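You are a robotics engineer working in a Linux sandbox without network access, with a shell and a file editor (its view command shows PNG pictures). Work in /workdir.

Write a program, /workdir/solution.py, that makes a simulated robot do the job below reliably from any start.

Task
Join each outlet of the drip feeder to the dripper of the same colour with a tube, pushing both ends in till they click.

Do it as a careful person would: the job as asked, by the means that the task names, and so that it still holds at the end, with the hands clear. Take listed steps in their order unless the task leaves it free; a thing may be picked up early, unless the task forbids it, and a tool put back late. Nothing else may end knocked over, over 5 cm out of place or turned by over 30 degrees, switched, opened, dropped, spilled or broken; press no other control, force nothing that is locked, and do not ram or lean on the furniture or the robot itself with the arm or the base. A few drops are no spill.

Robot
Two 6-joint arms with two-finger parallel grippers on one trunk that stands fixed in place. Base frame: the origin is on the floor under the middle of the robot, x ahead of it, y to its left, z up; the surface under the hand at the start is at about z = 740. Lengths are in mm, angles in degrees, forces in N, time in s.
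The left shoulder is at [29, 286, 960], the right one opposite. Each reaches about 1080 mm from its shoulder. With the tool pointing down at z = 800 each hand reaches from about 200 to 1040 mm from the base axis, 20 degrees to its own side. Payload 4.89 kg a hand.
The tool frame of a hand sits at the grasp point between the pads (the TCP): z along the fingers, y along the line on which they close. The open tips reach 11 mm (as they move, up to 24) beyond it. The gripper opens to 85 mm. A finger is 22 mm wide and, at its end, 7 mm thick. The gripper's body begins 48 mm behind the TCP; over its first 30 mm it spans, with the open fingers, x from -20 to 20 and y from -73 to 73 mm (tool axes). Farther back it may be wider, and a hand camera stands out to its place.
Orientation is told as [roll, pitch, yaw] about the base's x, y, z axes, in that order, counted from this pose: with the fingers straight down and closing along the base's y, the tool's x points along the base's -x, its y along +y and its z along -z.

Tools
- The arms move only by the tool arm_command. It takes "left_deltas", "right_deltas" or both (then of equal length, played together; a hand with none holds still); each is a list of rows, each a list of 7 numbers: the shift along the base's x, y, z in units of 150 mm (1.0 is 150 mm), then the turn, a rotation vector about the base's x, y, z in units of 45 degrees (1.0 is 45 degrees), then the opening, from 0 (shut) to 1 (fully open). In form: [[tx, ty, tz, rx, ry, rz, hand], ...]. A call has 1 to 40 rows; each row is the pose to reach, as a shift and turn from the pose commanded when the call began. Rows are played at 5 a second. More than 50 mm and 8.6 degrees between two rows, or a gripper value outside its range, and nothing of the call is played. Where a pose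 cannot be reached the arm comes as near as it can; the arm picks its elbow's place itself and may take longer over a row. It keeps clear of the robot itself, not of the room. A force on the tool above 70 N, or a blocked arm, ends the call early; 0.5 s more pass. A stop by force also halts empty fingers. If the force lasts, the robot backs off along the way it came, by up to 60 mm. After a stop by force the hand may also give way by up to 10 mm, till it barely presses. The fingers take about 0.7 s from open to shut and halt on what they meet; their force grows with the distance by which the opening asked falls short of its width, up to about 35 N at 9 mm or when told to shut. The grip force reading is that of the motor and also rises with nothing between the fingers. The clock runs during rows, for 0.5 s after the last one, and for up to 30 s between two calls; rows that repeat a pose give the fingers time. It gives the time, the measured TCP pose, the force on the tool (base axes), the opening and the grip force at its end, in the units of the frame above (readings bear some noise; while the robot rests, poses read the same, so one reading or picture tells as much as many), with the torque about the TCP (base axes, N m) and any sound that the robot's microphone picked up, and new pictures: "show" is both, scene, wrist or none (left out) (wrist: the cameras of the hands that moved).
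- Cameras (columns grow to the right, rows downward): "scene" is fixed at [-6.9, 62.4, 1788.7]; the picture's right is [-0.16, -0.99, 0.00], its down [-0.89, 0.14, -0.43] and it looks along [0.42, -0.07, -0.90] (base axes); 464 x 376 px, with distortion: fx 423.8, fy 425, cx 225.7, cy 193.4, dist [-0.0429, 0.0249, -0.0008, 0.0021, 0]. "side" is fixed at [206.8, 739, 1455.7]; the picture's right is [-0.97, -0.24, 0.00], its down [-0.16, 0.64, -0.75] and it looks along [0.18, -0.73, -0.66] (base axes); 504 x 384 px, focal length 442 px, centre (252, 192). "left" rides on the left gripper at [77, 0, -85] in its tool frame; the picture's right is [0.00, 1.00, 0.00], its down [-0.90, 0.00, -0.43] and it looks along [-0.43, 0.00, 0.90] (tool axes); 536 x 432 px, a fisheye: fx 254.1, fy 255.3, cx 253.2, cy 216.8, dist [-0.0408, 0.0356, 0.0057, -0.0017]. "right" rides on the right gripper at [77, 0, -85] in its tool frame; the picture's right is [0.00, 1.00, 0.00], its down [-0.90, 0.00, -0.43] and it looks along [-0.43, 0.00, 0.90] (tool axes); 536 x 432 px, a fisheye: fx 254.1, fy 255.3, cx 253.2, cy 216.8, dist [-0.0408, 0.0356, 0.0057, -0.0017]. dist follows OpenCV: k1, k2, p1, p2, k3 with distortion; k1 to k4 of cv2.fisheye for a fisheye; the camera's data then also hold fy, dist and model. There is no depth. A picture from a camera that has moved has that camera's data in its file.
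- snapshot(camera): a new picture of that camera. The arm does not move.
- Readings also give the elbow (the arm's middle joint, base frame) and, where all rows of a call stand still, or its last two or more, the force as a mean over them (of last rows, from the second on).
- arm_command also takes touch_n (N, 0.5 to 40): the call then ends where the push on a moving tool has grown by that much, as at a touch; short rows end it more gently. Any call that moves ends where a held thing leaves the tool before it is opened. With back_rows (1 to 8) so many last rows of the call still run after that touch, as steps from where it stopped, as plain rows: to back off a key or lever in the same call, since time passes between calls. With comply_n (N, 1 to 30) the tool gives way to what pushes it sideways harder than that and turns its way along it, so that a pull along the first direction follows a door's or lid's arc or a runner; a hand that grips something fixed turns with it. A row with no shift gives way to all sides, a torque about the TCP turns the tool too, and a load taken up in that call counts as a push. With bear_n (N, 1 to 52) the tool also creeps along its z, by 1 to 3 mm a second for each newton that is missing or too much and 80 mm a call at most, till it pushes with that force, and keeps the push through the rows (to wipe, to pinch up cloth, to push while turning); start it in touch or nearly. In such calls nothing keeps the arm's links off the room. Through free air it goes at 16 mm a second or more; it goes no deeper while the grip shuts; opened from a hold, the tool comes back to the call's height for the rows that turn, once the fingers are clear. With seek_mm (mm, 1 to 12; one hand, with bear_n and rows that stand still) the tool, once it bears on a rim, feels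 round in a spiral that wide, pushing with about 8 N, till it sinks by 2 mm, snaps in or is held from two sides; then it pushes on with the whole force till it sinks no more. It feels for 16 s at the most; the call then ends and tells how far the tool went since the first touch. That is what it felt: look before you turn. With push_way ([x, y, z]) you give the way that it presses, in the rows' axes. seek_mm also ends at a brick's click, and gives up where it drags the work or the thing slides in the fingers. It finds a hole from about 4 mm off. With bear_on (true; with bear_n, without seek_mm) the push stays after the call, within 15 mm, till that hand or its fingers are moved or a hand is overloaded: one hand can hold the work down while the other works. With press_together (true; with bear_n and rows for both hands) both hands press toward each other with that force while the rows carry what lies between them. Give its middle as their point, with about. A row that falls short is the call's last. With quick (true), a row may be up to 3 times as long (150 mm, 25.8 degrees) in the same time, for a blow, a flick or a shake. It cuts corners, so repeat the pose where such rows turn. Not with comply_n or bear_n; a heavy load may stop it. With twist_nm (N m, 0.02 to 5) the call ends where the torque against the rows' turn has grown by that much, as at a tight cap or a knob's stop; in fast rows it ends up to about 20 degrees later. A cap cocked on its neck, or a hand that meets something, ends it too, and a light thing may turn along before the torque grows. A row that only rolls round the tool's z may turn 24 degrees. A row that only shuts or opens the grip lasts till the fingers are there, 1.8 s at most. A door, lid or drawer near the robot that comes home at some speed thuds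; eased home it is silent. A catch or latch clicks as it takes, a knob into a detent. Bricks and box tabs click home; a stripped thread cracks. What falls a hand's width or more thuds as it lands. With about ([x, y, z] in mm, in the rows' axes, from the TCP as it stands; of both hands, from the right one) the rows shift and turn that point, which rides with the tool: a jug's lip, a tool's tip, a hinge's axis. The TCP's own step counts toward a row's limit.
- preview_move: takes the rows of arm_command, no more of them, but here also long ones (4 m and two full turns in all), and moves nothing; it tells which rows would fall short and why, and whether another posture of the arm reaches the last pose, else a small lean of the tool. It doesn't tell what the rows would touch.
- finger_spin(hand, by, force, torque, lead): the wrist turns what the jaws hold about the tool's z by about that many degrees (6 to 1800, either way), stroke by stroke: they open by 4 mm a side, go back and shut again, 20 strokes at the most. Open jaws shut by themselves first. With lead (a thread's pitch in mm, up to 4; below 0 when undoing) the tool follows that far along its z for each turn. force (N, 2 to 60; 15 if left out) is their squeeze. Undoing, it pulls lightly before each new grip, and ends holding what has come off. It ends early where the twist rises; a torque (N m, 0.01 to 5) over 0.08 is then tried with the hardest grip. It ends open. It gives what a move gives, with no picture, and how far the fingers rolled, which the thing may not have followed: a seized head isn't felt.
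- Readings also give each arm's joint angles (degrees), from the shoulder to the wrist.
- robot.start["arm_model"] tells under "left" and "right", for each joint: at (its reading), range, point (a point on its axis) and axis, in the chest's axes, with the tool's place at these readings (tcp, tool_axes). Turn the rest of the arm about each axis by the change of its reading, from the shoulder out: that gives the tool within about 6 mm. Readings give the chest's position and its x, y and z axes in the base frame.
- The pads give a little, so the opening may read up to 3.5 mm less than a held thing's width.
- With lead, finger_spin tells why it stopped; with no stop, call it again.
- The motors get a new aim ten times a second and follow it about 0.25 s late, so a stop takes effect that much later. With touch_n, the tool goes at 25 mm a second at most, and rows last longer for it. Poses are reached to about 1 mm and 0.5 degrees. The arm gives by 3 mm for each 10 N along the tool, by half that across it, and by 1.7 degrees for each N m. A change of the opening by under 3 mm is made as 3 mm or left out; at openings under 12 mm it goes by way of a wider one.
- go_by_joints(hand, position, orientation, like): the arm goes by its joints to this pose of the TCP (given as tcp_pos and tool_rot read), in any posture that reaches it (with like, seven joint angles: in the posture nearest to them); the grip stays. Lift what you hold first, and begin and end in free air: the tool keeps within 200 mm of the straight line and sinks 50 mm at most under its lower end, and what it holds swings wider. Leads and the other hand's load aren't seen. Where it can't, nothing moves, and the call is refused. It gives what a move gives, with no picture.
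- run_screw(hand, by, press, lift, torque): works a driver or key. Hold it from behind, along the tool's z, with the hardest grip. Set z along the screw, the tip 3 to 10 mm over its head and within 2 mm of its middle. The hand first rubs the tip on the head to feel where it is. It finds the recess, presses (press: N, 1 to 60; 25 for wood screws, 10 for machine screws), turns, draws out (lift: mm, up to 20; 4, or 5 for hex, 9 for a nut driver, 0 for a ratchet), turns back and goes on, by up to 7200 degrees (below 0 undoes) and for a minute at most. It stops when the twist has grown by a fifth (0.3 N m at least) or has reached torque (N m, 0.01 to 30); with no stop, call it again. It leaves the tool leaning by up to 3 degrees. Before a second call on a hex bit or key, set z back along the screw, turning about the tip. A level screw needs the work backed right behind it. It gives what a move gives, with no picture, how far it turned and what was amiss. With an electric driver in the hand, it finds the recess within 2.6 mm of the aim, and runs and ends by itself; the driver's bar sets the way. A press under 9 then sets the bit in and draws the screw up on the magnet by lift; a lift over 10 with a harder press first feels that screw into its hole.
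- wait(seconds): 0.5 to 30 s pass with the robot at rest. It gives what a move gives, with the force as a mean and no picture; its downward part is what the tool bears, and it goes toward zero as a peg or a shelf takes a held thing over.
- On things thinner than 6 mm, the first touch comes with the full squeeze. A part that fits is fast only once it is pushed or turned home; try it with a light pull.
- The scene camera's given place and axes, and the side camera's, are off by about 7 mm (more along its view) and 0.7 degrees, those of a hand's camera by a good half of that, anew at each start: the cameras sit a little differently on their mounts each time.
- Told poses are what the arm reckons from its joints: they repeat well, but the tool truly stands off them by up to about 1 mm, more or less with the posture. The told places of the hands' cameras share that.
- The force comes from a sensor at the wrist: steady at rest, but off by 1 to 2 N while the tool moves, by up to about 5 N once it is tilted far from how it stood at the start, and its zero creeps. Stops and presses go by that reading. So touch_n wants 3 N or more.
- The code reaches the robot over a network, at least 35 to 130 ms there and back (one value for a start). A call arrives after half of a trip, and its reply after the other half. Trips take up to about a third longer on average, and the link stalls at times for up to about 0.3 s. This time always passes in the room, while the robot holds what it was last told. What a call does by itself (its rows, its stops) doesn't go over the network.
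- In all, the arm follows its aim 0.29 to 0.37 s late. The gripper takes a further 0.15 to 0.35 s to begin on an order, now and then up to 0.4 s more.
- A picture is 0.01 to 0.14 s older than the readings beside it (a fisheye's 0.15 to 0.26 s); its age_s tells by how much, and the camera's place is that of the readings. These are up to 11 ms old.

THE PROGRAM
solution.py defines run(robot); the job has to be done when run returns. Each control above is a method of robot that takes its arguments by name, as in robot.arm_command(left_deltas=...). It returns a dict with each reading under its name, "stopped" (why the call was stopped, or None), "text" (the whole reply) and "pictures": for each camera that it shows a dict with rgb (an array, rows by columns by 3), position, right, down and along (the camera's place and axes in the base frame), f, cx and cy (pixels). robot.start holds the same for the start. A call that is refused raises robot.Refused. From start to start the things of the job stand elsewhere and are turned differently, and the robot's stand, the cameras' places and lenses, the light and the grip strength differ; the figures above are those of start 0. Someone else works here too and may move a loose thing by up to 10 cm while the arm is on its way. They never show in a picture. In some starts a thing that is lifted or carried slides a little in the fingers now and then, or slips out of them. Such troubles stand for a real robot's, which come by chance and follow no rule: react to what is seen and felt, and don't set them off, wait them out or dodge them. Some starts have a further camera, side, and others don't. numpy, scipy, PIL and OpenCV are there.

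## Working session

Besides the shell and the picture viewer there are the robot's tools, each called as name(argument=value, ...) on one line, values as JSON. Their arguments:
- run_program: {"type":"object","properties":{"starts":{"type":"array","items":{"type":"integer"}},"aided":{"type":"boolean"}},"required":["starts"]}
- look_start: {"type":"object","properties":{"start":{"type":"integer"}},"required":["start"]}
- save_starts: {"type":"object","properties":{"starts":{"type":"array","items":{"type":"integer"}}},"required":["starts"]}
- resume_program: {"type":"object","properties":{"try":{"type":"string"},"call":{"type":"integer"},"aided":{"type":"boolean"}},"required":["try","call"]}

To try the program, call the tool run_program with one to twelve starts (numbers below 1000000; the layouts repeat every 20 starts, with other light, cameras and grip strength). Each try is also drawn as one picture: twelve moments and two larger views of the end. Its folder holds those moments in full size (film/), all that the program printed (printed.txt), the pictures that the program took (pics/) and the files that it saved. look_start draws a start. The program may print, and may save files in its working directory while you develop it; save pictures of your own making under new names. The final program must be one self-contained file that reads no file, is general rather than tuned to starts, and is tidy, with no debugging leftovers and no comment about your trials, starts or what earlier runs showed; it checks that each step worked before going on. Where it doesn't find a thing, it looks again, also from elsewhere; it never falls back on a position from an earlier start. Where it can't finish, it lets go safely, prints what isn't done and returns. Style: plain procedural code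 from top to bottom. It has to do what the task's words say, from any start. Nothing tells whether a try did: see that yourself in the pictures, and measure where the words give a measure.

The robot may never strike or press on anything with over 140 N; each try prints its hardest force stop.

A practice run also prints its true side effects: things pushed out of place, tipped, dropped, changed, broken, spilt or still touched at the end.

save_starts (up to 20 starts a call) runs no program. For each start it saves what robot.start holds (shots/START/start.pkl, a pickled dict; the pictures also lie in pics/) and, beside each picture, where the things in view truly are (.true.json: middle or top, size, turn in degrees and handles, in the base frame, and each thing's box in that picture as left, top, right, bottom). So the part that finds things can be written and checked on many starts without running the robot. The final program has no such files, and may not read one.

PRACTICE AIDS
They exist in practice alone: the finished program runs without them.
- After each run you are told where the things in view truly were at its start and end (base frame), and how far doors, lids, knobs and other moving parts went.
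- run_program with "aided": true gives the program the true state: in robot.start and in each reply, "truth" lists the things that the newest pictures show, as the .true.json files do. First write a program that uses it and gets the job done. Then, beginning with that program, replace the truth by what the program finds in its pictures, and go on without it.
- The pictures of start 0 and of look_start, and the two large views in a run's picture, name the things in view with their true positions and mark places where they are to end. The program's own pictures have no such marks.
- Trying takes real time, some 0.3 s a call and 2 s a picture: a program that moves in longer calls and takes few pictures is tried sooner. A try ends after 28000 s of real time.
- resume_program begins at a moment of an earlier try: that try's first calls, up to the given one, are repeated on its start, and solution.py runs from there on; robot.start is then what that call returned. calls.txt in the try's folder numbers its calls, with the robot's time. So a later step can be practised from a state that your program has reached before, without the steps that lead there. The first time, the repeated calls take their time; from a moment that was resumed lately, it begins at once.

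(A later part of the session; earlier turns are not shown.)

```bash
cd /workdir && cat src/b_fixtures.py src/c_tubes.py
```

```text
# ---------------------------------------------------------------- seeing the feeder and the drippers

def white_gains(view, points):
    """Gains that turn the commonest light colour at these points, the mat's, into a grey of value 1."""
    colours = sample(view, cv2.blur(view.lens["rgb"], (3, 3)), points)[in_sight(view, points)] + 1.0
    colours = colours[colours.sum(1) > 0.6 * np.median(colours.sum(1))]
    colours = colours[::len(colours) // 800 + 1]
    tints = np.log(colours[:, ::2] / colours[:, 1:2])
    alike = distance(tints[:, None], tints) < 0.025
    return 1 / np.median(colours[alike[alike.sum(1).argmax()]], 0)


def greens(view):
    """How green each pixel is, and how far that green leans to blue (plugs 0.65, feeder 0.4)."""
    red, green, _ = cv2.split(view.rgb)
    soft_red, soft_green, soft_blue = cv2.split(cv2.GaussianBlur(view.rgb, (0, 0), 1.2))
    return (green - red) / (green + red + 0.05), (soft_blue - soft_red) / np.maximum(soft_green - soft_red, 0.01)


def outlines(mask):
    return cv2.findContours(mask, cv2.RETR_EXTERNAL, cv2.CHAIN_APPROX_NONE)[0]


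def find_feeder(views, table):
    """The feeder's rough frame: its footprint is where both its foot and its top look green."""
    floor = grid(np.arange(200, 1000, 2.0), np.arange(-600, 600, 2.0), [table])[:, :, 0]
    footprint = np.zeros(floor.shape[:2], np.uint8)
    for view in views:
        amount, blueness = greens(view)
        mask = ((amount > 0.05) & (blueness > -0.1) & (blueness < 0.62) & (view.rgb[..., 1] > 0.1)).astype(np.uint8)
        mask = cv2.morphologyEx(mask, cv2.MORPH_OPEN, np.ones((3, 3), np.uint8))
        for outline in outlines(mask):
            if cv2.contourArea(outline) > 800:
                cv2.fillConvexPoly(mask, cv2.convexHull(outline), 2)
        footprint |= (sample(view, mask, floor) == 2) & (sample(view, mask, floor + FEEDER_SIZE[2] * Z) == 2)
    if not footprint.any():
        return None
    columns, rows = max(outlines(footprint), key=cv2.contourArea)[:, 0].T
    middle, size, angle = cv2.minAreaRect(floor[rows, columns, :2].astype(np.float32))
    if size[0] > size[1]:
        size, angle = size[::-1], angle + 90
    if np.abs(size - FEEDER_SIZE[:2]).max() > 50:
        return None
    yaw = (angle + 90) % 180 - 90
    return np.r_[np.r_[middle, table] - heading(yaw) * FEEDER_SIZE[0] / 2, yaw]


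def patch(middle, across, along, reach, step):
    ticks = np.arange(-reach, reach + step / 2, step)
    return middle + grid(ticks, ticks) @ np.array([across, along])


def circle_votes(image, radii, step):
    """For each pixel, how well the edges around it follow circles of these radii."""
    gx, gy = (cv2.Sobel(image, cv2.CV_32F, *order) / (8 * step) for order in ((1, 0), (0, 1)))
    xx, yy, xy = (gx * gx).sum(-1), (gy * gy).sum(-1), (gx * gy).sum(-1)
    strength = (xx + yy + 1e-3) ** 0.6
    half = int(max(radii) / step) + 4
    y, x = np.mgrid[-half:half + 1, -half:half + 1] * step
    angle = np.arctan2(y, x)
    rings = [np.exp(-0.5 * ((np.hypot(x, y) - radius) / max(step, 0.45)) ** 2) for radius in radii]
    weight = sum(ring / ring.sum() for ring in rings)
    return (cv2.filter2D((xx - yy) / strength, -1, weight * np.cos(2 * angle))
            + cv2.filter2D(2 * xy / strength, -1, weight * np.sin(2 * angle)))


def find_socket(view, guess, across, along, radii, reach):
    """The middle of a socket near a guess in the plane of its face, and how clearly it shows."""
    step, rim = 0.4, int((max(radii) + 2) / 0.4)
    points = patch(guess, across, along, reach + rim * step, step)
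    votes = circle_votes(sample(view, view.rgb, points), radii, step)[rim:-rim, rim:-rim]
    top = votes.max()
    peak = np.argwhere(votes == top)[0]
    near = distance(grid(*map(np.arange, votes.shape)), peak) < 4
    weight = np.maximum(votes - 0.8 * top, 1e-9) * near
    return np.average(points[rim:-rim, rim:-rim].reshape(-1, 3), 0, weight.ravel()), top


def find_drippers(view, frame, side):
    """The three drippers on one side of the feeder, from the inner one outward."""
    points = to_base(frame, grid(np.arange(-120, 200.0), side * np.arange(130, 560.0), [DRIPPER_HEIGHT])[:, :, 0])
    image = sample(view, view.rgb, points)
    radius = np.hypot(*np.mgrid[-9:10, -9:10])
    ring = ((radius > 5.2) & (radius < 9.2)).astype(np.float32)
    colour = cv2.filter2D(image, -1, ring / ring.sum())
    spread = np.sqrt(np.abs(cv2.filter2D(image ** 2, -1, ring / ring.sum()) - colour ** 2).sum(-1))
    score = circle_votes(image, DRIPPER_RADII, 1.0) * np.minimum(colour.max(-1), 1) / (spread + 0.15)
    score *= in_sight(view, points)
    found = []
    for _ in range(8):
        best = np.unravel_index(score.argmax(), score.shape)
        found.append((points[best], score[best]))
        score[distance(points, points[best]) < 22] = 0
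    rows = [(sa * sb * sc, [a, b, c]) for a, sa in found for b, sb in found for c, sc in found
            if distance(a + c, 2 * b) < 12 and 70 < distance(a, b) < 90
            and distance(a, frame[:3]) < distance(c, frame[:3])]
    return np.array(max(rows, key=lambda row: row[0])[1]) if rows else None


def find_wall(view, frame):
    """The y of the table's right edge, where its wood ends at the wall."""
    points = frame[:3] + grid(np.arange(-60, 160, 5.0), np.arange(-480, -760, -2.0), [0])[:, :, 0]
    red, _, blue = np.median(sample(view, view.rgb, points), 0).T
    warmth = (red - blue) / (red + blue + 0.05)
    return points[0, (warmth[:-8] - warmth[8:]).argmax() + 1, 1]


def socket_colour(view, middle, across, along):
    """The colour of the ring round a socket's hole, with its brightness taken out."""
    angles = np.linspace(0, 2 * np.pi, 24, endpoint=False)[:, None]
    points = middle + 7.5 * (np.cos(angles) * across + np.sin(angles) * along)
    colour = np.median(sample(view, view.rgb, points[None])[0], 0)
    return colour / colour.sum()


def find_outlet_row(view, frame):
    """The six outlets in the plane of the feeder's face, for a frame that is only roughly known."""
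    points = to_base(frame, grid([0], np.arange(-170, 171.0), np.arange(-10, 95.0))[0])
    votes = circle_votes(sample(view, view.rgb, points), OUTLET_RADII, 1.0)
    votes = cv2.GaussianBlur(cv2.dilate(np.sqrt(np.maximum(votes, 0)), np.ones((9, 11))), (0, 0), 2)
    total = sum(votes[k * 40 + 35:k * 40 + 106] for k in range(6))
    row, column = np.unravel_index(total.argmax(), total.shape)
    return points[row + 35 + 40 * np.arange(6), column]


def sightings_of(view, frame, sockets, reach):
    """(view, number, pixel) for each socket seen well; 0 to 5 are outlets, the others drippers."""
    found = []
    for number, guess in sockets.items():
        across, along, radii = (heading(frame[3] + 90), Z, OUTLET_RADII) if number < 6 else (X, Y, DRIPPER_RADII)
        facing = abs(unit(guess - view.place) @ np.cross(across, along))
        if facing > 0.45 and distance(guess, view.place) < 520 * facing and in_sight(view, guess):
            middle, clarity = find_socket(view, guess, across, along, radii, reach)
            if clarity > 0.05 and distance(middle, guess) < reach - 0.5:
                found.append((view, number, project(view, middle)))
    return found


def socket_places(frame, drippers):
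    return dict(enumerate(np.vstack([to_base(frame, OUTLETS), drippers])))


def adjust_survey(views, sightings, frame, drippers):
    """Fit both cameras' mounting offsets, the feeder's frame and the drippers to the sightings."""
    def unpack(x):
        offsets = dict(zip(HANDS, x[:12].reshape(2, 6)))
        for view in views:
            mounted(view, offsets[view.hand])
        return offsets, x[12:16], x[16:].reshape(6, 3)

    def errors(x):
        _, new_frame, new_drippers = unpack(x)
        places = socket_places(new_frame, new_drippers)
        misses = [project(view, places[number]) - pixel for view, number, pixel in sightings]
        heights = new_drippers[:, 2] - new_frame[2] - DRIPPER_HEIGHT
        return np.r_[np.ravel(misses), x[:12] * np.tile([0.1] * 3 + [1.0] * 3, 2), heights, (x - first)[12:] / 200]

    first = np.r_[np.zeros(12), frame, drippers.ravel()]
    fit = least_squares(errors, first, loss="soft_l1", f_scale=0.7, max_nfev=30)
    return *unpack(fit.x), np.median(np.abs(errors(fit.x)[:2 * len(sightings)]))

# ---------------------------------------------------------------- seeing plugs and tubes
# A plug is (x, y, z, yaw, pitch): the middle of its shoulder and the way its barb points.

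def plug_point(plug, along):
    return plug[:3] + along * heading(*plug[3:])


def plug_share(view):
    """How much of each pixel a plug fills, from 0 to about 1."""
    amount, blueness = greens(view)
    tint = np.clip(2.2 - np.abs(blueness - 0.68) / 0.1, 0, 1)
    return np.clip(2 * amount / (1 + np.abs(amount)) / 0.48, 0, 1.2) * tint * (view.rgb[..., 1] > 0.2)


def held_share(view):
    """The same for a plug between the fingers, which mirrors its surroundings and so looks paler."""
    red, green, blue = cv2.split(cv2.GaussianBlur(view.rgb, (0, 0), 0.6))
    return np.clip(np.minimum((green - red) / (green + red + 0.05) / 0.18, (green - blue) / (green + blue + 0.05) / 0.05), 0, 1)


def silhouette(eye, ways, plug, blur):
    """How much a plug's grip and collar cover of these rays from an eye."""
    axis, to_plug = heading(*plug[3:]), plug[:3] - eye
    cosine, normal = ways @ axis, np.cross(ways, axis)
    sine = np.linalg.norm(normal, axis=1) + 1e-6
    aside = np.abs(normal @ to_plug) / sine
    along = (cosine * (ways @ to_plug) - axis @ to_plug) / sine
    depth = -np.inf
    for radius, back in ((GRIP_RADIUS, GRIP), (COLLAR_RADIUS, GRIP + COLLAR)):
        bulge = np.sqrt(np.maximum(radius ** 2 - aside ** 2, 0)) * np.abs(cosine)
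        depth = np.maximum(depth, np.minimum(radius - aside, bulge + np.minimum(-along, along + back * sine)))
    return 0.5 + 0.5 * np.tanh(depth / blur)


def fit_plug(views, guess, leeway, share_of=plug_share):
    """Fit a plug to its green outline in these views; gives the plug and how much of it matches."""
    seen = []
    for view in views:
        middle = plug_point(guess, -14)
        pixel_size = distance(middle, view.place) / view.lens["f"]
        ticks = np.arange(-int(26 / pixel_size), int(26 / pixel_size) + 1)
        pixels = (grid(ticks, ticks).reshape(-1, 2) + project(view, middle)).round().astype(int)
        pixels = pixels[np.all((pixels >= 0) & (pixels < view.rgb.shape[1::-1]), 1)]
        pixels = pixels[silhouette(view.place, rays(view, pixels), guess, 4.0) > 0.02]
        share = share_of(view)[pixels[:, 1], pixels[:, 0]]
        if (share > 0.5).sum() < 10:
            return guess, 0.0
        share = np.clip((share / np.median(share[share > 0.5]) - 0.15) / 0.7, 0, 1)
        lit = (view.rgb[pixels[:, 1], pixels[:, 0], 1] > 0.3) | (share > 0.5)
        seen.append((view.place, rays(view, pixels), share, np.where(lit, 1, 0.3), pixel_size))

    def errors(plug, softness):
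        misses = [(silhouette(eye, ways, plug, softness * size) - share) * weight for eye, ways, share, weight, size in seen]
        return np.concatenate(misses + [(plug - guess) / leeway])

    plug = guess
    for softness in (3.0, 0.8):
        plug = least_squares(errors, plug, args=(softness,), x_scale=[1, 1, 1, 4, 4], max_nfev=15).x
    matches = []
    for eye, ways, share, _, size in seen:
        cover = silhouette(eye, ways, plug, 0.8 * size)
        matches.append(np.minimum(cover, share).sum() / np.maximum(cover, share).sum())
    return plug, min(matches)


def mat_maps(views, points, seated):
    """Plug green and tube black at a grid of points, each taken from the nearest view that shows it."""
    green, black = np.zeros((2, *points.shape[:2]), np.float32)
    nearest = np.full(points.shape[:2], np.inf)
    for view in views:
        share = plug_share(view)
        for plug in seated:
            ends = project(view, [plug_point(plug, 0), plug_point(plug, -GRIP - COLLAR)]).astype(int).tolist()
            cv2.line(share, *ends, 0, int(21 * view.lens["f"] / distance(plug[:3], view.place)) + 1)
        reach = np.where(in_sight(view, points), distance(points, view.place), np.inf)
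        better = reach < nearest
        nearest[better] = reach[better]
        light = sample(view, view.rgb.max(-1), points)
        around = cv2.morphologyEx(light, cv2.MORPH_CLOSE, np.ones((11, 11), np.uint8))
        green[better] = sample(view, share, points)[better]
        black[better] = ((around - light) / (around + 0.05))[better]
    return np.minimum(green, 1), black


def spot_plugs(green, black, points):
    """The plugs in maps of the mat, found by laying a plug's shape on them at every yaw."""
    spacing = distance(points[0, 0], points[0, 1])
    half, yaws = int(44 / spacing), np.arange(-180, 180, 7.5)
    ticks = np.arange(-half, half + 1) * spacing
    along, aside = np.moveaxis([grid(ticks, ticks).reshape(-1, 2) @ turn(Z, yaw)[:2, :2] for yaw in yaws], -1, 0)
    outside = np.minimum(np.maximum(np.abs(aside) - GRIP_RADIUS, np.abs(along) - GRIP / 2),
                         np.maximum(np.abs(aside) - COLLAR_RADIUS, np.abs(along + GRIP / 2) - COLLAR))
    body = np.clip(0.5 - outside / spacing, 0, 1)
    shapes = (body - 0.6 * (1 - body) * (outside < 5)) / body.sum(1, keepdims=True)
    tails = (np.abs(aside) < 3) * np.sign(-along) * (np.abs(np.abs(along) - 35) < 8)
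    likely = cv2.blur(green, (5, 5)) > 0.5
    near_green, near_black = (sliding_window_view(np.pad(image, half), (len(ticks),) * 2)[likely].reshape(-1, len(ticks) ** 2)
                              for image in (green, black))
    scores = near_green @ shapes.T + 0.3 * near_black @ (tails / np.abs(tails).sum(1, keepdims=True)).T
    places, plugs = points[likely], []
    while scores.max(initial=0) > 0.36:
        place, which = np.unravel_index(scores.argmax(), scores.shape)
        plugs.append(np.r_[places[place] + GRIP / 2 * heading(yaws[which]), yaws[which], 0])
        offset = (places - plug_point(plugs[-1], -14)) @ turn(Z, yaws[which])
        scores[(np.abs(offset[:, 0]) < 21) & (np.abs(offset[:, 1]) < 11)] = 0
    return plugs


STRIDE, TUBE_STRIDES = 6.0, (66, 80)


def tube_paths(black, points, plug):
    """The likeliest paths of the tube from a plug's tail and their scores, one stride longer each time."""
    spacing, bends = distance(points[0, 0], points[0, 1]), np.radians(np.arange(-24, 25, 6))
    paths, totals = np.r_[plug_point(plug, -GRIP - COLLAR)[:2], np.radians(plug[3] + 180)][None, None], np.zeros(1)
    for count in range(1, TUBE_STRIDES[1]):
        yaws = (paths[:, -1, 2:] + bends).ravel()
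        places = np.repeat(paths[:, -1, :2], len(bends), 0) + STRIDE * np.c_[np.cos(yaws), np.sin(yaws)]
        cells = ((places - points[0, 0, :2]) / spacing)[None, :, ::-1].astype(np.float32)
        darkness = np.minimum(cv2.remap(black, cells, None, cv2.INTER_LINEAR)[0] / 0.6, 1)
        totals = (totals[:, None] - 3 * bends ** 2).ravel() + darkness
        order = np.argsort(-totals)
        kinds = np.c_[places // 3, np.degrees(yaws) % 360 // 12][order] @ [1e6, 1e3, 1]
        keep = order[np.sort(np.unique(kinds, return_index=True)[1])[:150]]
        paths, totals = np.hstack([paths[keep // len(bends)], np.c_[places, yaws][keep, None]]), totals[keep]
        yield paths, totals / count


def follow_tube(black, points, plug, others):
    """For each other plug, how well a whole tube leads there from this one, and along which path."""
    found = [(0.0, None)] * len(others)
    tails = [plug_point(other, -GRIP - COLLAR)[:2] for other in others]
    for paths, scores in islice(tube_paths(black, points, plug), TUBE_STRIDES[0], None):
        for k, other in enumerate(others):
            arrived = (distance(paths[:, -1, :2], tails[k]) < 7) & (np.cos(paths[:, -1, 2] - np.radians(other[3])) > 0.7)
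            if (arrived * scores).max() > found[k][0]:
                found[k] = scores[arrived.argmax()], paths[arrived.argmax()]
    return found
```

```bash
cd /workdir && cat src/d_motion.py src/e_survey.py src/z_dev.py
```

```text
# ---------------------------------------------------------------- the arms and the room they need

JOINTS, LEAST_ELBOW = [0, 1, 3, 4, 5, 6], 14
OPEN, SHUT = 0.25, 0.0


def arm_at(job, hand, angles):
    """The tool's place and axes, and a point and the axis of each joint, at these joint angles."""
    model = job.model[hand]
    spin, shift, points, axes = np.eye(3), job.chest, [], []
    for joint, angle in zip(JOINTS, angles):
        point, axis = np.array(model["point"][joint]), unit(np.array(model["axis"][joint]))
        points.append(spin @ point + shift)
        axes.append(spin @ axis)
        spin = spin @ turn(axis, angle - model["at"][joint])
        shift = points[-1] - spin @ point
    return spin @ model["tcp"] + shift, spin @ np.transpose(model["tool_axes"]), np.array(points), np.array(axes)


def joints_for(job, hand, pose, angles):
    """The joint angles near these that reach a pose, or None where it is out of reach."""
    goal = tool_axes(pose)
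    limits = np.array(job.model[hand]["range"])[JOINTS]
    for _ in range(25):
        place, spin, points, axes = arm_at(job, hand, angles)
        error = np.r_[(pose[:3] - place) / 300, cv2.Rodrigues(goal @ spin.T)[0].ravel()]
        if np.linalg.norm(error) < 3e-3:
            within = np.all((angles > limits[:, 0] + 2) & (angles < limits[:, 1] - 2))
            return angles if within and angles[2] > LEAST_ELBOW else None
        slopes = np.vstack([np.cross(axes, place - points).T / 300, axes.T])
        change = slopes.T @ np.linalg.solve(slopes @ slopes.T + 1e-4 * np.eye(6), error)
        angles = angles + np.degrees(change * min(1, 0.3 / np.abs(change).max()))
    return None


def balls_along(corners, radius, count):
    """Balls (x, y, z, radius) strung along a line through these corners."""
    line = np.vstack([np.linspace(a, b, count) for a, b in zip(corners, corners[1:])])
    return np.c_[line, np.full(len(line), radius)]


def hand_balls():
    """The hand, opened for a plug, in tool axes."""
    edge = np.array([[11, 17.5, 24], [11, 17.5, 12], [11, 23, 6], [11, 23, -13], [15, 42, -20], [19, 65, -70], [19, 40, -92]])
    parts = [balls_along(edge * [x, y, 1], 0, 5) for x in (-1, 0, 1) for y in (-1, 1)]
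    parts += [balls_along([[-11, -17, 24], [-11, 17, 24], [11, 17, 24], [11, -17, 24], [-11, -17, 24]], 0, 5),
              balls_along([[0, 0, -30], [0, 0, -80]], 19, 5),
              balls_along([[0, 0, -118], [0, 0, -242]], 42, 6),
              balls_along([[30, 0, -105], [80, 0, -98]], 22, 3),
              balls_along([[-40, -10, -112], [-40, -10, -92], [-40, 10, -92], [-40, 10, -112]], 16, 2)]
    return np.vstack(parts)


HAND_BALLS = hand_balls()
BULK = HAND_BALLS[:, 3] > 0


def link_balls(job, hand, angles):
    points = arm_at(job, hand, angles)[2]
    return np.vstack([balls_along([points[2], points[2] + 1.2 * (points[1] - points[0])], 62, 3),
                      balls_along([points[2], points[3]], 48, 9),
                      balls_along([points[3] + 20 * unit(points[3] - points[4]), points[4], points[5]], 46, 4)])


def balls_at(pose):
    return np.c_[HAND_BALLS[:, :3] @ tool_axes(pose).T + pose[:3], HAND_BALLS[:, 3]]


def gap_to_boxes(balls, boxes):
    """The least gap between balls and boxes, each given as (frame, low corner, high corner)."""
    gap = np.inf
    for frame, low, high in boxes:
        points = to_frame(frame, balls[:, :3])
        beyond = np.maximum(low - points, points - high)
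        gap = min(gap, (np.linalg.norm(np.maximum(beyond, 0), axis=1) + np.minimum(beyond.max(1), 0) - balls[:, 3]).min())
    return gap


def planter_frame(job, hand):
    inner, middle, outer = job.drippers[:3] if hand == "left" else job.drippers[3:]
    across = (outer - inner) * SIDE[hand]
    return np.r_[middle[:2], job.feeder[2], np.degrees(np.arctan2(-across[0], across[1]))]


def fixture_boxes(job):
    """The feeder with its cap, and each planter with its plants and drippers."""
    boxes = [(job.feeder, [0, -125, 0], [100, 125, 120]), (job.feeder, [38, -107, 0], [82, -63, 136])]
    for hand in HANDS:
        frame = planter_frame(job, hand)
        boxes += [(frame, [-27, -124, 0], [77, 124, 56]), (frame, [24, -105, 0], [68, 105, 76]),
                  (frame, [-11, -91, 0], [11, 91, 66])]
    return boxes


def room_for(job, hand, stops, boxes=()):
    """How much room the arm has to spare on a way through these poses; below 0 it must not go."""
    angles, other = job.joints[hand], OTHER[hand]
    others = np.vstack([link_balls(job, other, job.joints[other]), balls_at(job.pose[other])[BULK]])
    fixtures = fixture_boxes(job) + list(boxes)
    bounds = [(job.room, [-330, -2000, -500], [2000, 2000, 0]), (np.zeros(4), [-2000, -2000, 0], [2000, job.wall, 2000])]
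    room = np.inf
    for pose in steps(job.pose[hand], stops, 60, 12):
        angles = joints_for(job, hand, pose, angles)
        if angles is None:
            return -100.0
        tool, links = balls_at(pose), link_balls(job, hand, angles)
        bulk = np.vstack([links, tool[BULK]])
        between = distance(bulk[:, None, :3], others[:, :3]) - bulk[:, 3:] - others[:, 3]
        room = min(room, gap_to_boxes(tool, fixtures), gap_to_boxes(bulk, bounds),
                   gap_to_boxes(links, fixtures) - 10, between.min() - 20)
    return room


# ---------------------------------------------------------------- moving

def take_in(job, reply):
    job.reply = reply
    job.clicked |= any(sound in str(reply.get("heard")) for sound in ("snap", "click"))
    for hand in HANDS:
        spin = Rotation.from_euler("xyz", reply[hand + "_tool_rot"], degrees=True)
        yaw, roll, pitch = spin.as_euler("ZXY", degrees=True)
        before = job.pose[hand][3] if hand in job.pose else 0.0
        job.pose[hand] = np.r_[reply[hand + "_tcp_pos"], before + wrapped(yaw - before), -pitch, roll]
        job.joints[hand] = np.array(reply[hand + "_joint angles"])[JOINTS]
    return reply


def steps(start, stops, stride, swing=7.0):
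    poses = []
    for stop in stops:
        count = max(distance(start[:3], stop[:3]) / stride, distance(start[3:], stop[3:]) / swing)
        poses += list(np.linspace(start, stop, int(count) + 2)[1:])
        start = stop
    return poses


def row_to(job, hand, pose):
    spin = np.degrees(rotation_vector(tool_axes(pose) @ tool_axes(job.pose[hand]).T))
    return [float(value) for value in (*(pose[:3] - job.aim[hand]) / 150, *spin / 45, job.grip[hand])]


def move(job, ways, stride=45):
    """Take each hand through its list of poses; raise RuntimeError where one does not get there."""
    poses = {hand: steps(job.pose[hand], stops, stride) for hand, stops in ways.items()}
    count = max(map(len, poses.values()))
    for part in np.array_split(np.arange(count), -(-count // 24)):
        goals = {hand: [way[min(k, len(way) - 1)] for k in part] for hand, way in poses.items()}
        rows = {hand + "_deltas": [row_to(job, hand, goal) for goal in goals[hand]] for hand in ways}
        reply = take_in(job, job.robot.arm_command(**rows))
        job.aim.update({hand: job.pose[hand][:3] for hand in ways})
        if reply["stopped"]:
            raise RuntimeError(f"a move was stopped: {reply['stopped']}")
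        if any(distance(job.pose[hand][:3], goals[hand][-1][:3]) > 15 for hand in ways):
            note("short", reply["text"])
            raise RuntimeError("an arm fell short of its goal")


def press_to(job, hand, place, stride=4.0, touch_n=None):
    """Shift the place that a hand aims at, whether or not it is free to follow; tells if it was stopped."""
    shift = place - job.aim[hand]
    shifts = np.linspace(0, shift / 150, int(np.linalg.norm(shift) / stride) + 2)[1:]
    rows = {hand + "_deltas": [[*row, 0, 0, 0, job.grip[hand]] for row in shifts.tolist()]}
    reply = take_in(job, job.robot.arm_command(**rows, **({"touch_n": touch_n} if touch_n else {})))
    job.aim[hand] = job.pose[hand][:3] if reply["stopped"] else place
    if reply["stopped"] and not touch_n:
        raise RuntimeError(f"a push was stopped: {reply['stopped']}")
    return bool(reply["stopped"])


def force_on(job, hand):
    return np.array(job.reply[hand + "_force"])


def set_grip(job, hand, opening):
    """Ease off any push, then open or shut the fingers."""
    if distance(job.aim[hand], job.pose[hand][:3]) > 2.5:
        press_to(job, hand, job.pose[hand][:3])
    job.grip[hand] = opening
    move(job, {hand: [job.pose[hand]]})


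def look(job, hand):
    """A picture from a hand's camera, taken once the arm has come to rest."""
    take_in(job, job.robot.wait(seconds=0.5))
    return make_view(job.robot.snapshot(camera=hand)["pictures"][hand], hand, job.offsets[hand], job.gains[hand])


def in_frame(frame, pose):
    """A pose given in a frame, as a pose in the base frame."""
    return np.r_[to_base(frame, pose[:3]), frame[3] + pose[3], pose[4:]]


def new_job(robot):
    """All that the program knows. Sockets 0 to 5 are the outlets, 6 to 11 the drippers."""
    start = robot.start
    job = SimpleNamespace(robot=robot, model=start["arm_model"], chest=np.array(start["chest position"]),
                          pose={}, joints={}, grip=dict.fromkeys(HANDS, OPEN), clicked=False,
                          offsets={hand: np.zeros(6) for hand in HANDS}, gains={}, room=None,
                          filled=set(), mat=SimpleNamespace(tubes=[]), carrier=None, dragged=False)
    take_in(job, start)
    job.aim = {hand: job.pose[hand][:3] for hand in HANDS}
    return job


# ---------------------------------------------------------------- the survey

CAMERA, GAZE = np.array([77.0, 0, -85]), np.array([-0.3, 0, 0.954])


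def viewing(target, angles, reach):
    """The pose from which the hand's camera sees a target clear of the fingers."""
    return pose_with(CAMERA + reach * GAZE, target, angles)


def rest_pose(job, hand):
    return in_frame(job.room, np.array([-70, SIDE[hand] * 235, 250, 0, 0, 0.0]))


def risen(job, pose):
    """A pose taken up, and more upright, to a height at which the hand passes over everything."""
    return np.r_[pose[:2], max(pose[2], job.room[2] + 200), pose[3], np.clip(pose[4], -30, 30), pose[5]]


def go_rest(job, *hands):
    ways = {hand: [risen(job, job.pose[hand]), rest_pose(job, hand)] for hand in hands
            if distance(job.pose[hand], rest_pose(job, hand)) > 5}
    if ways:
        move(job, ways)


def survey_poses(job, hand):
    """Views from many sides, which show the sockets and tell how the camera sits on the hand."""
    s = SIDE[hand]
    shots = [([30, s * 285, 80], [0, 0, 0], 230), ([0, s * 90, 41], [-s * 40, 25, 0], 240),
             ([0, s * 10, 41], [0, 30, 0], 210), ([0, s * 130, 50], [s * 40, 25, 0], 240),
             ([30, s * 260, 80], [80, 5, 0], 210), ([30, s * 260, 80], [15 + s * 15, -45, 0], 230)]
    return [in_frame(job.feeder, viewing(*shot)) for shot in shots]


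def spot_feeder(job, table):
    """Find the feeder roughly from where the hands are, else from other places over the table."""
    for x, y in ((None, None), (480, 170), (600, 140), (380, 200)):
        if x is not None:
            move(job, {hand: [np.array([x, SIDE[hand] * y - 70, table + 380, 0, 0, 0])] for hand in HANDS})
        frame = find_feeder([look(job, hand) for hand in HANDS], table)
        if frame is not None:
            return frame
    raise RuntimeError("the feeder was not found")


def spot_drippers(job, hand):
    """Find the three drippers on a hand's side from above; gives them and the view."""
    for shift in ([0, 0, 0], [-40, -SIDE[hand] * 40, 40], [40, -SIDE[hand] * 30, 80]):
        move(job, {hand: [shifted(survey_poses(job, hand)[0], shift)]})
        view = look(job, hand)
        drippers = find_drippers(view, job.feeder, SIDE[hand])
        if drippers is not None:
            return drippers, view
    raise RuntimeError(f"the {hand} drippers were not found")


def survey(job):
    """Find the feeder, the drippers, the wall, the cameras' offsets and which colours go together."""
    for hand in HANDS:
        view = make_view(job.robot.start["pictures"][hand], hand, np.zeros(6), 1)
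        job.gains[hand] = white_gains(view, grid(np.arange(300, 700, 8.0), np.arange(-400, 400, 8.0), [TABLE])[:, :, 0])
    job.feeder = job.room = spot_feeder(job, TABLE)
    go_rest(job, *HANDS)
    rough, views, sightings, fronts, tops = {}, [], [], [], {}
    for hand in HANDS:
        rough[hand], tops[hand] = spot_drippers(job, hand)
    job.drippers = np.vstack([rough[hand] for hand in HANDS])
    job.wall = find_wall(tops["right"], job.feeder)
    for first, hand in zip((6, 9), HANDS):
        views.append(tops[hand])
        sightings += sightings_of(tops[hand], job.feeder, dict(enumerate(rough[hand], first)), 5)
        for number, pose in enumerate(survey_poses(job, hand)[1:]):
            if room_for(job, hand, [pose]) > 0:
                move(job, {hand: [pose]})
                views.append(look(job, hand))
                if number == 1:
                    fronts.append(views[-1])
                    row = find_outlet_row(views[-1], job.feeder)
                    sightings += sightings_of(views[-1], job.feeder, dict(enumerate(row)), 11)
        go_rest(job, hand)
    for reach in (12, 4, None):
        job.offsets, job.feeder, job.drippers, miss = adjust_survey(views, sightings, job.feeder, job.drippers)
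        note("survey", len(sightings), "miss %.2f" % miss, job.feeder, job.offsets)
        if reach:
            places = socket_places(job.feeder, job.drippers)
            sightings = [one for view in views for one in sightings_of(view, job.feeder, places, reach)]
    if len(sightings) < 30 or miss > 0.8 or not fronts:
        raise RuntimeError("the pictures of the sockets do not agree")
    job.room = job.feeder.copy()
    across = heading(job.feeder[3] + 90)
    outlets = np.mean([[socket_colour(view, place, across, Z) for place in to_base(job.feeder, OUTLETS)] for view in fronts], 0)
    drippers = np.array([socket_colour(tops[HANDS[k // 3]], place, X, Y) for k, place in enumerate(job.drippers)])
    job.outlet_for = linear_sum_assignment(distance(drippers[:, None], outlets) ** 2)[1]
    note("drippers", to_frame(job.feeder, job.drippers).round(1).tolist(), job.outlet_for, "wall", job.wall - job.feeder[1])


import pickle, time, traceback
np.set_printoptions(suppress=True, precision=1, linewidth=200)
DEV = SimpleNamespace(calls=0, job=None, maps=0)
def note(*a):
    print("%5.0f" % DEV.job.reply["t"], *[x.round(1) if isinstance(x, np.ndarray) else x for x in a])
def local(job, plug):
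    return np.r_[to_frame(job.room, plug[:3]), plug[3] - job.room[3], plug[4]].round(1).tolist()
def truth_near(job, plug):
    th = DEV.truth
    if not th: return ""
    th = th["things"] if isinstance(th, dict) else th
    c = [t for t in th if t["name"] == "tube end"]
    if not c: return ""
    t = min(c, key=lambda t: distance(t["centre"], plug_point(plug, -9)))
    a = heading(*plug[3:]); s = heading(plug[3] + 90)
    d = (np.array(t["centre"]) - plug_point(plug, -9)) @ np.c_[a, s, np.cross(a, s)]
    if np.linalg.norm(d) > 20: return "(no truth)"
    return "TRUE %s tilt %s" % (d.round(1), t.get("tilt"))
def truth_held(job, hand):
    p = job.pose[hand]
    return truth_near(job, np.r_[p[:3] + tool_axes(p) @ job.held[:3], p[3], p[4] - job.held[4]])
def scene(job):
    job.robot.snapshot(camera='scene')
def show_map(job, g, mat):
    b, P = mat.black, mat.points
    im = np.dstack([255-b*300-g*200, 255-b*300, 255-b*300-g*255]).clip(0, 255).astype(np.uint8).copy()
    c = lambda p: tuple(int(a) for a in ((p[:2]-P[0, 0, :2])/1.5)[::-1])
    for k, t in enumerate(mat.tubes):
        for p in t[:2]: cv2.arrowedLine(im, c(plug_point(p, -30)), c(plug_point(p, 12)), (255, 0, 0), 1); cv2.putText(im, str(k), c(plug_point(p, 16)), 0, .4, (255, 0, 0))
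        if t[2] is not None: cv2.circle(im, c(t[2][len(t[2]) // 2]), 3, (255, 0, 255), -1)
    for p in mat.singles: cv2.arrowedLine(im, c(plug_point(p, -30)), c(plug_point(p, 12)), (0, 0, 255), 2)
    cv2.imwrite("map_%04d.png" % job.reply["t"], im)
def dev_trouble():
    DEV.troubles = getattr(DEV, "troubles", 0) + 1
    if DEV.troubles > MAX_TROUBLES: raise SystemError("too many troubles")


class Counted:
    def __init__(s, robot): s.robot = robot; s.start = robot.start; s.Refused = robot.Refused
    def __getattr__(s, name):
        def call(**k):
            DEV.calls += 1
            r = getattr(s.robot, name)(**k)
            if r.get("truth"): DEV.truth = r["truth"]
            return r
        return call
DEV.truth = None
def checkpoint(job):
    d = {k: v for k, v in vars(job).items() if k != "robot"}
    d["mat"] = SimpleNamespace(tubes=job.mat.tubes)
    pickle.dump((DEV.calls, d), open("state_%03d.pkl" % DEV.calls, "wb"))
    note("checkpoint call", DEV.calls)
def restore(robot):
    import glob
    for path in sorted(glob.glob("/workdir/runs/*/state_*.pkl"), reverse=True):
        calls, d = pickle.load(open(path, "rb"))
        r = d["reply"]
        if abs(r["t"] - robot.start["t"]) < 3 and all(distance(r[h + "_tcp_pos"], robot.start[h + "_tcp_pos"]) < 0.8 for h in HANDS):
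            DEV.calls = calls
            job = DEV.job = SimpleNamespace(**d); job.robot = Counted(robot)
            note("restored", path)
            return job
    raise SystemExit("no state")
```

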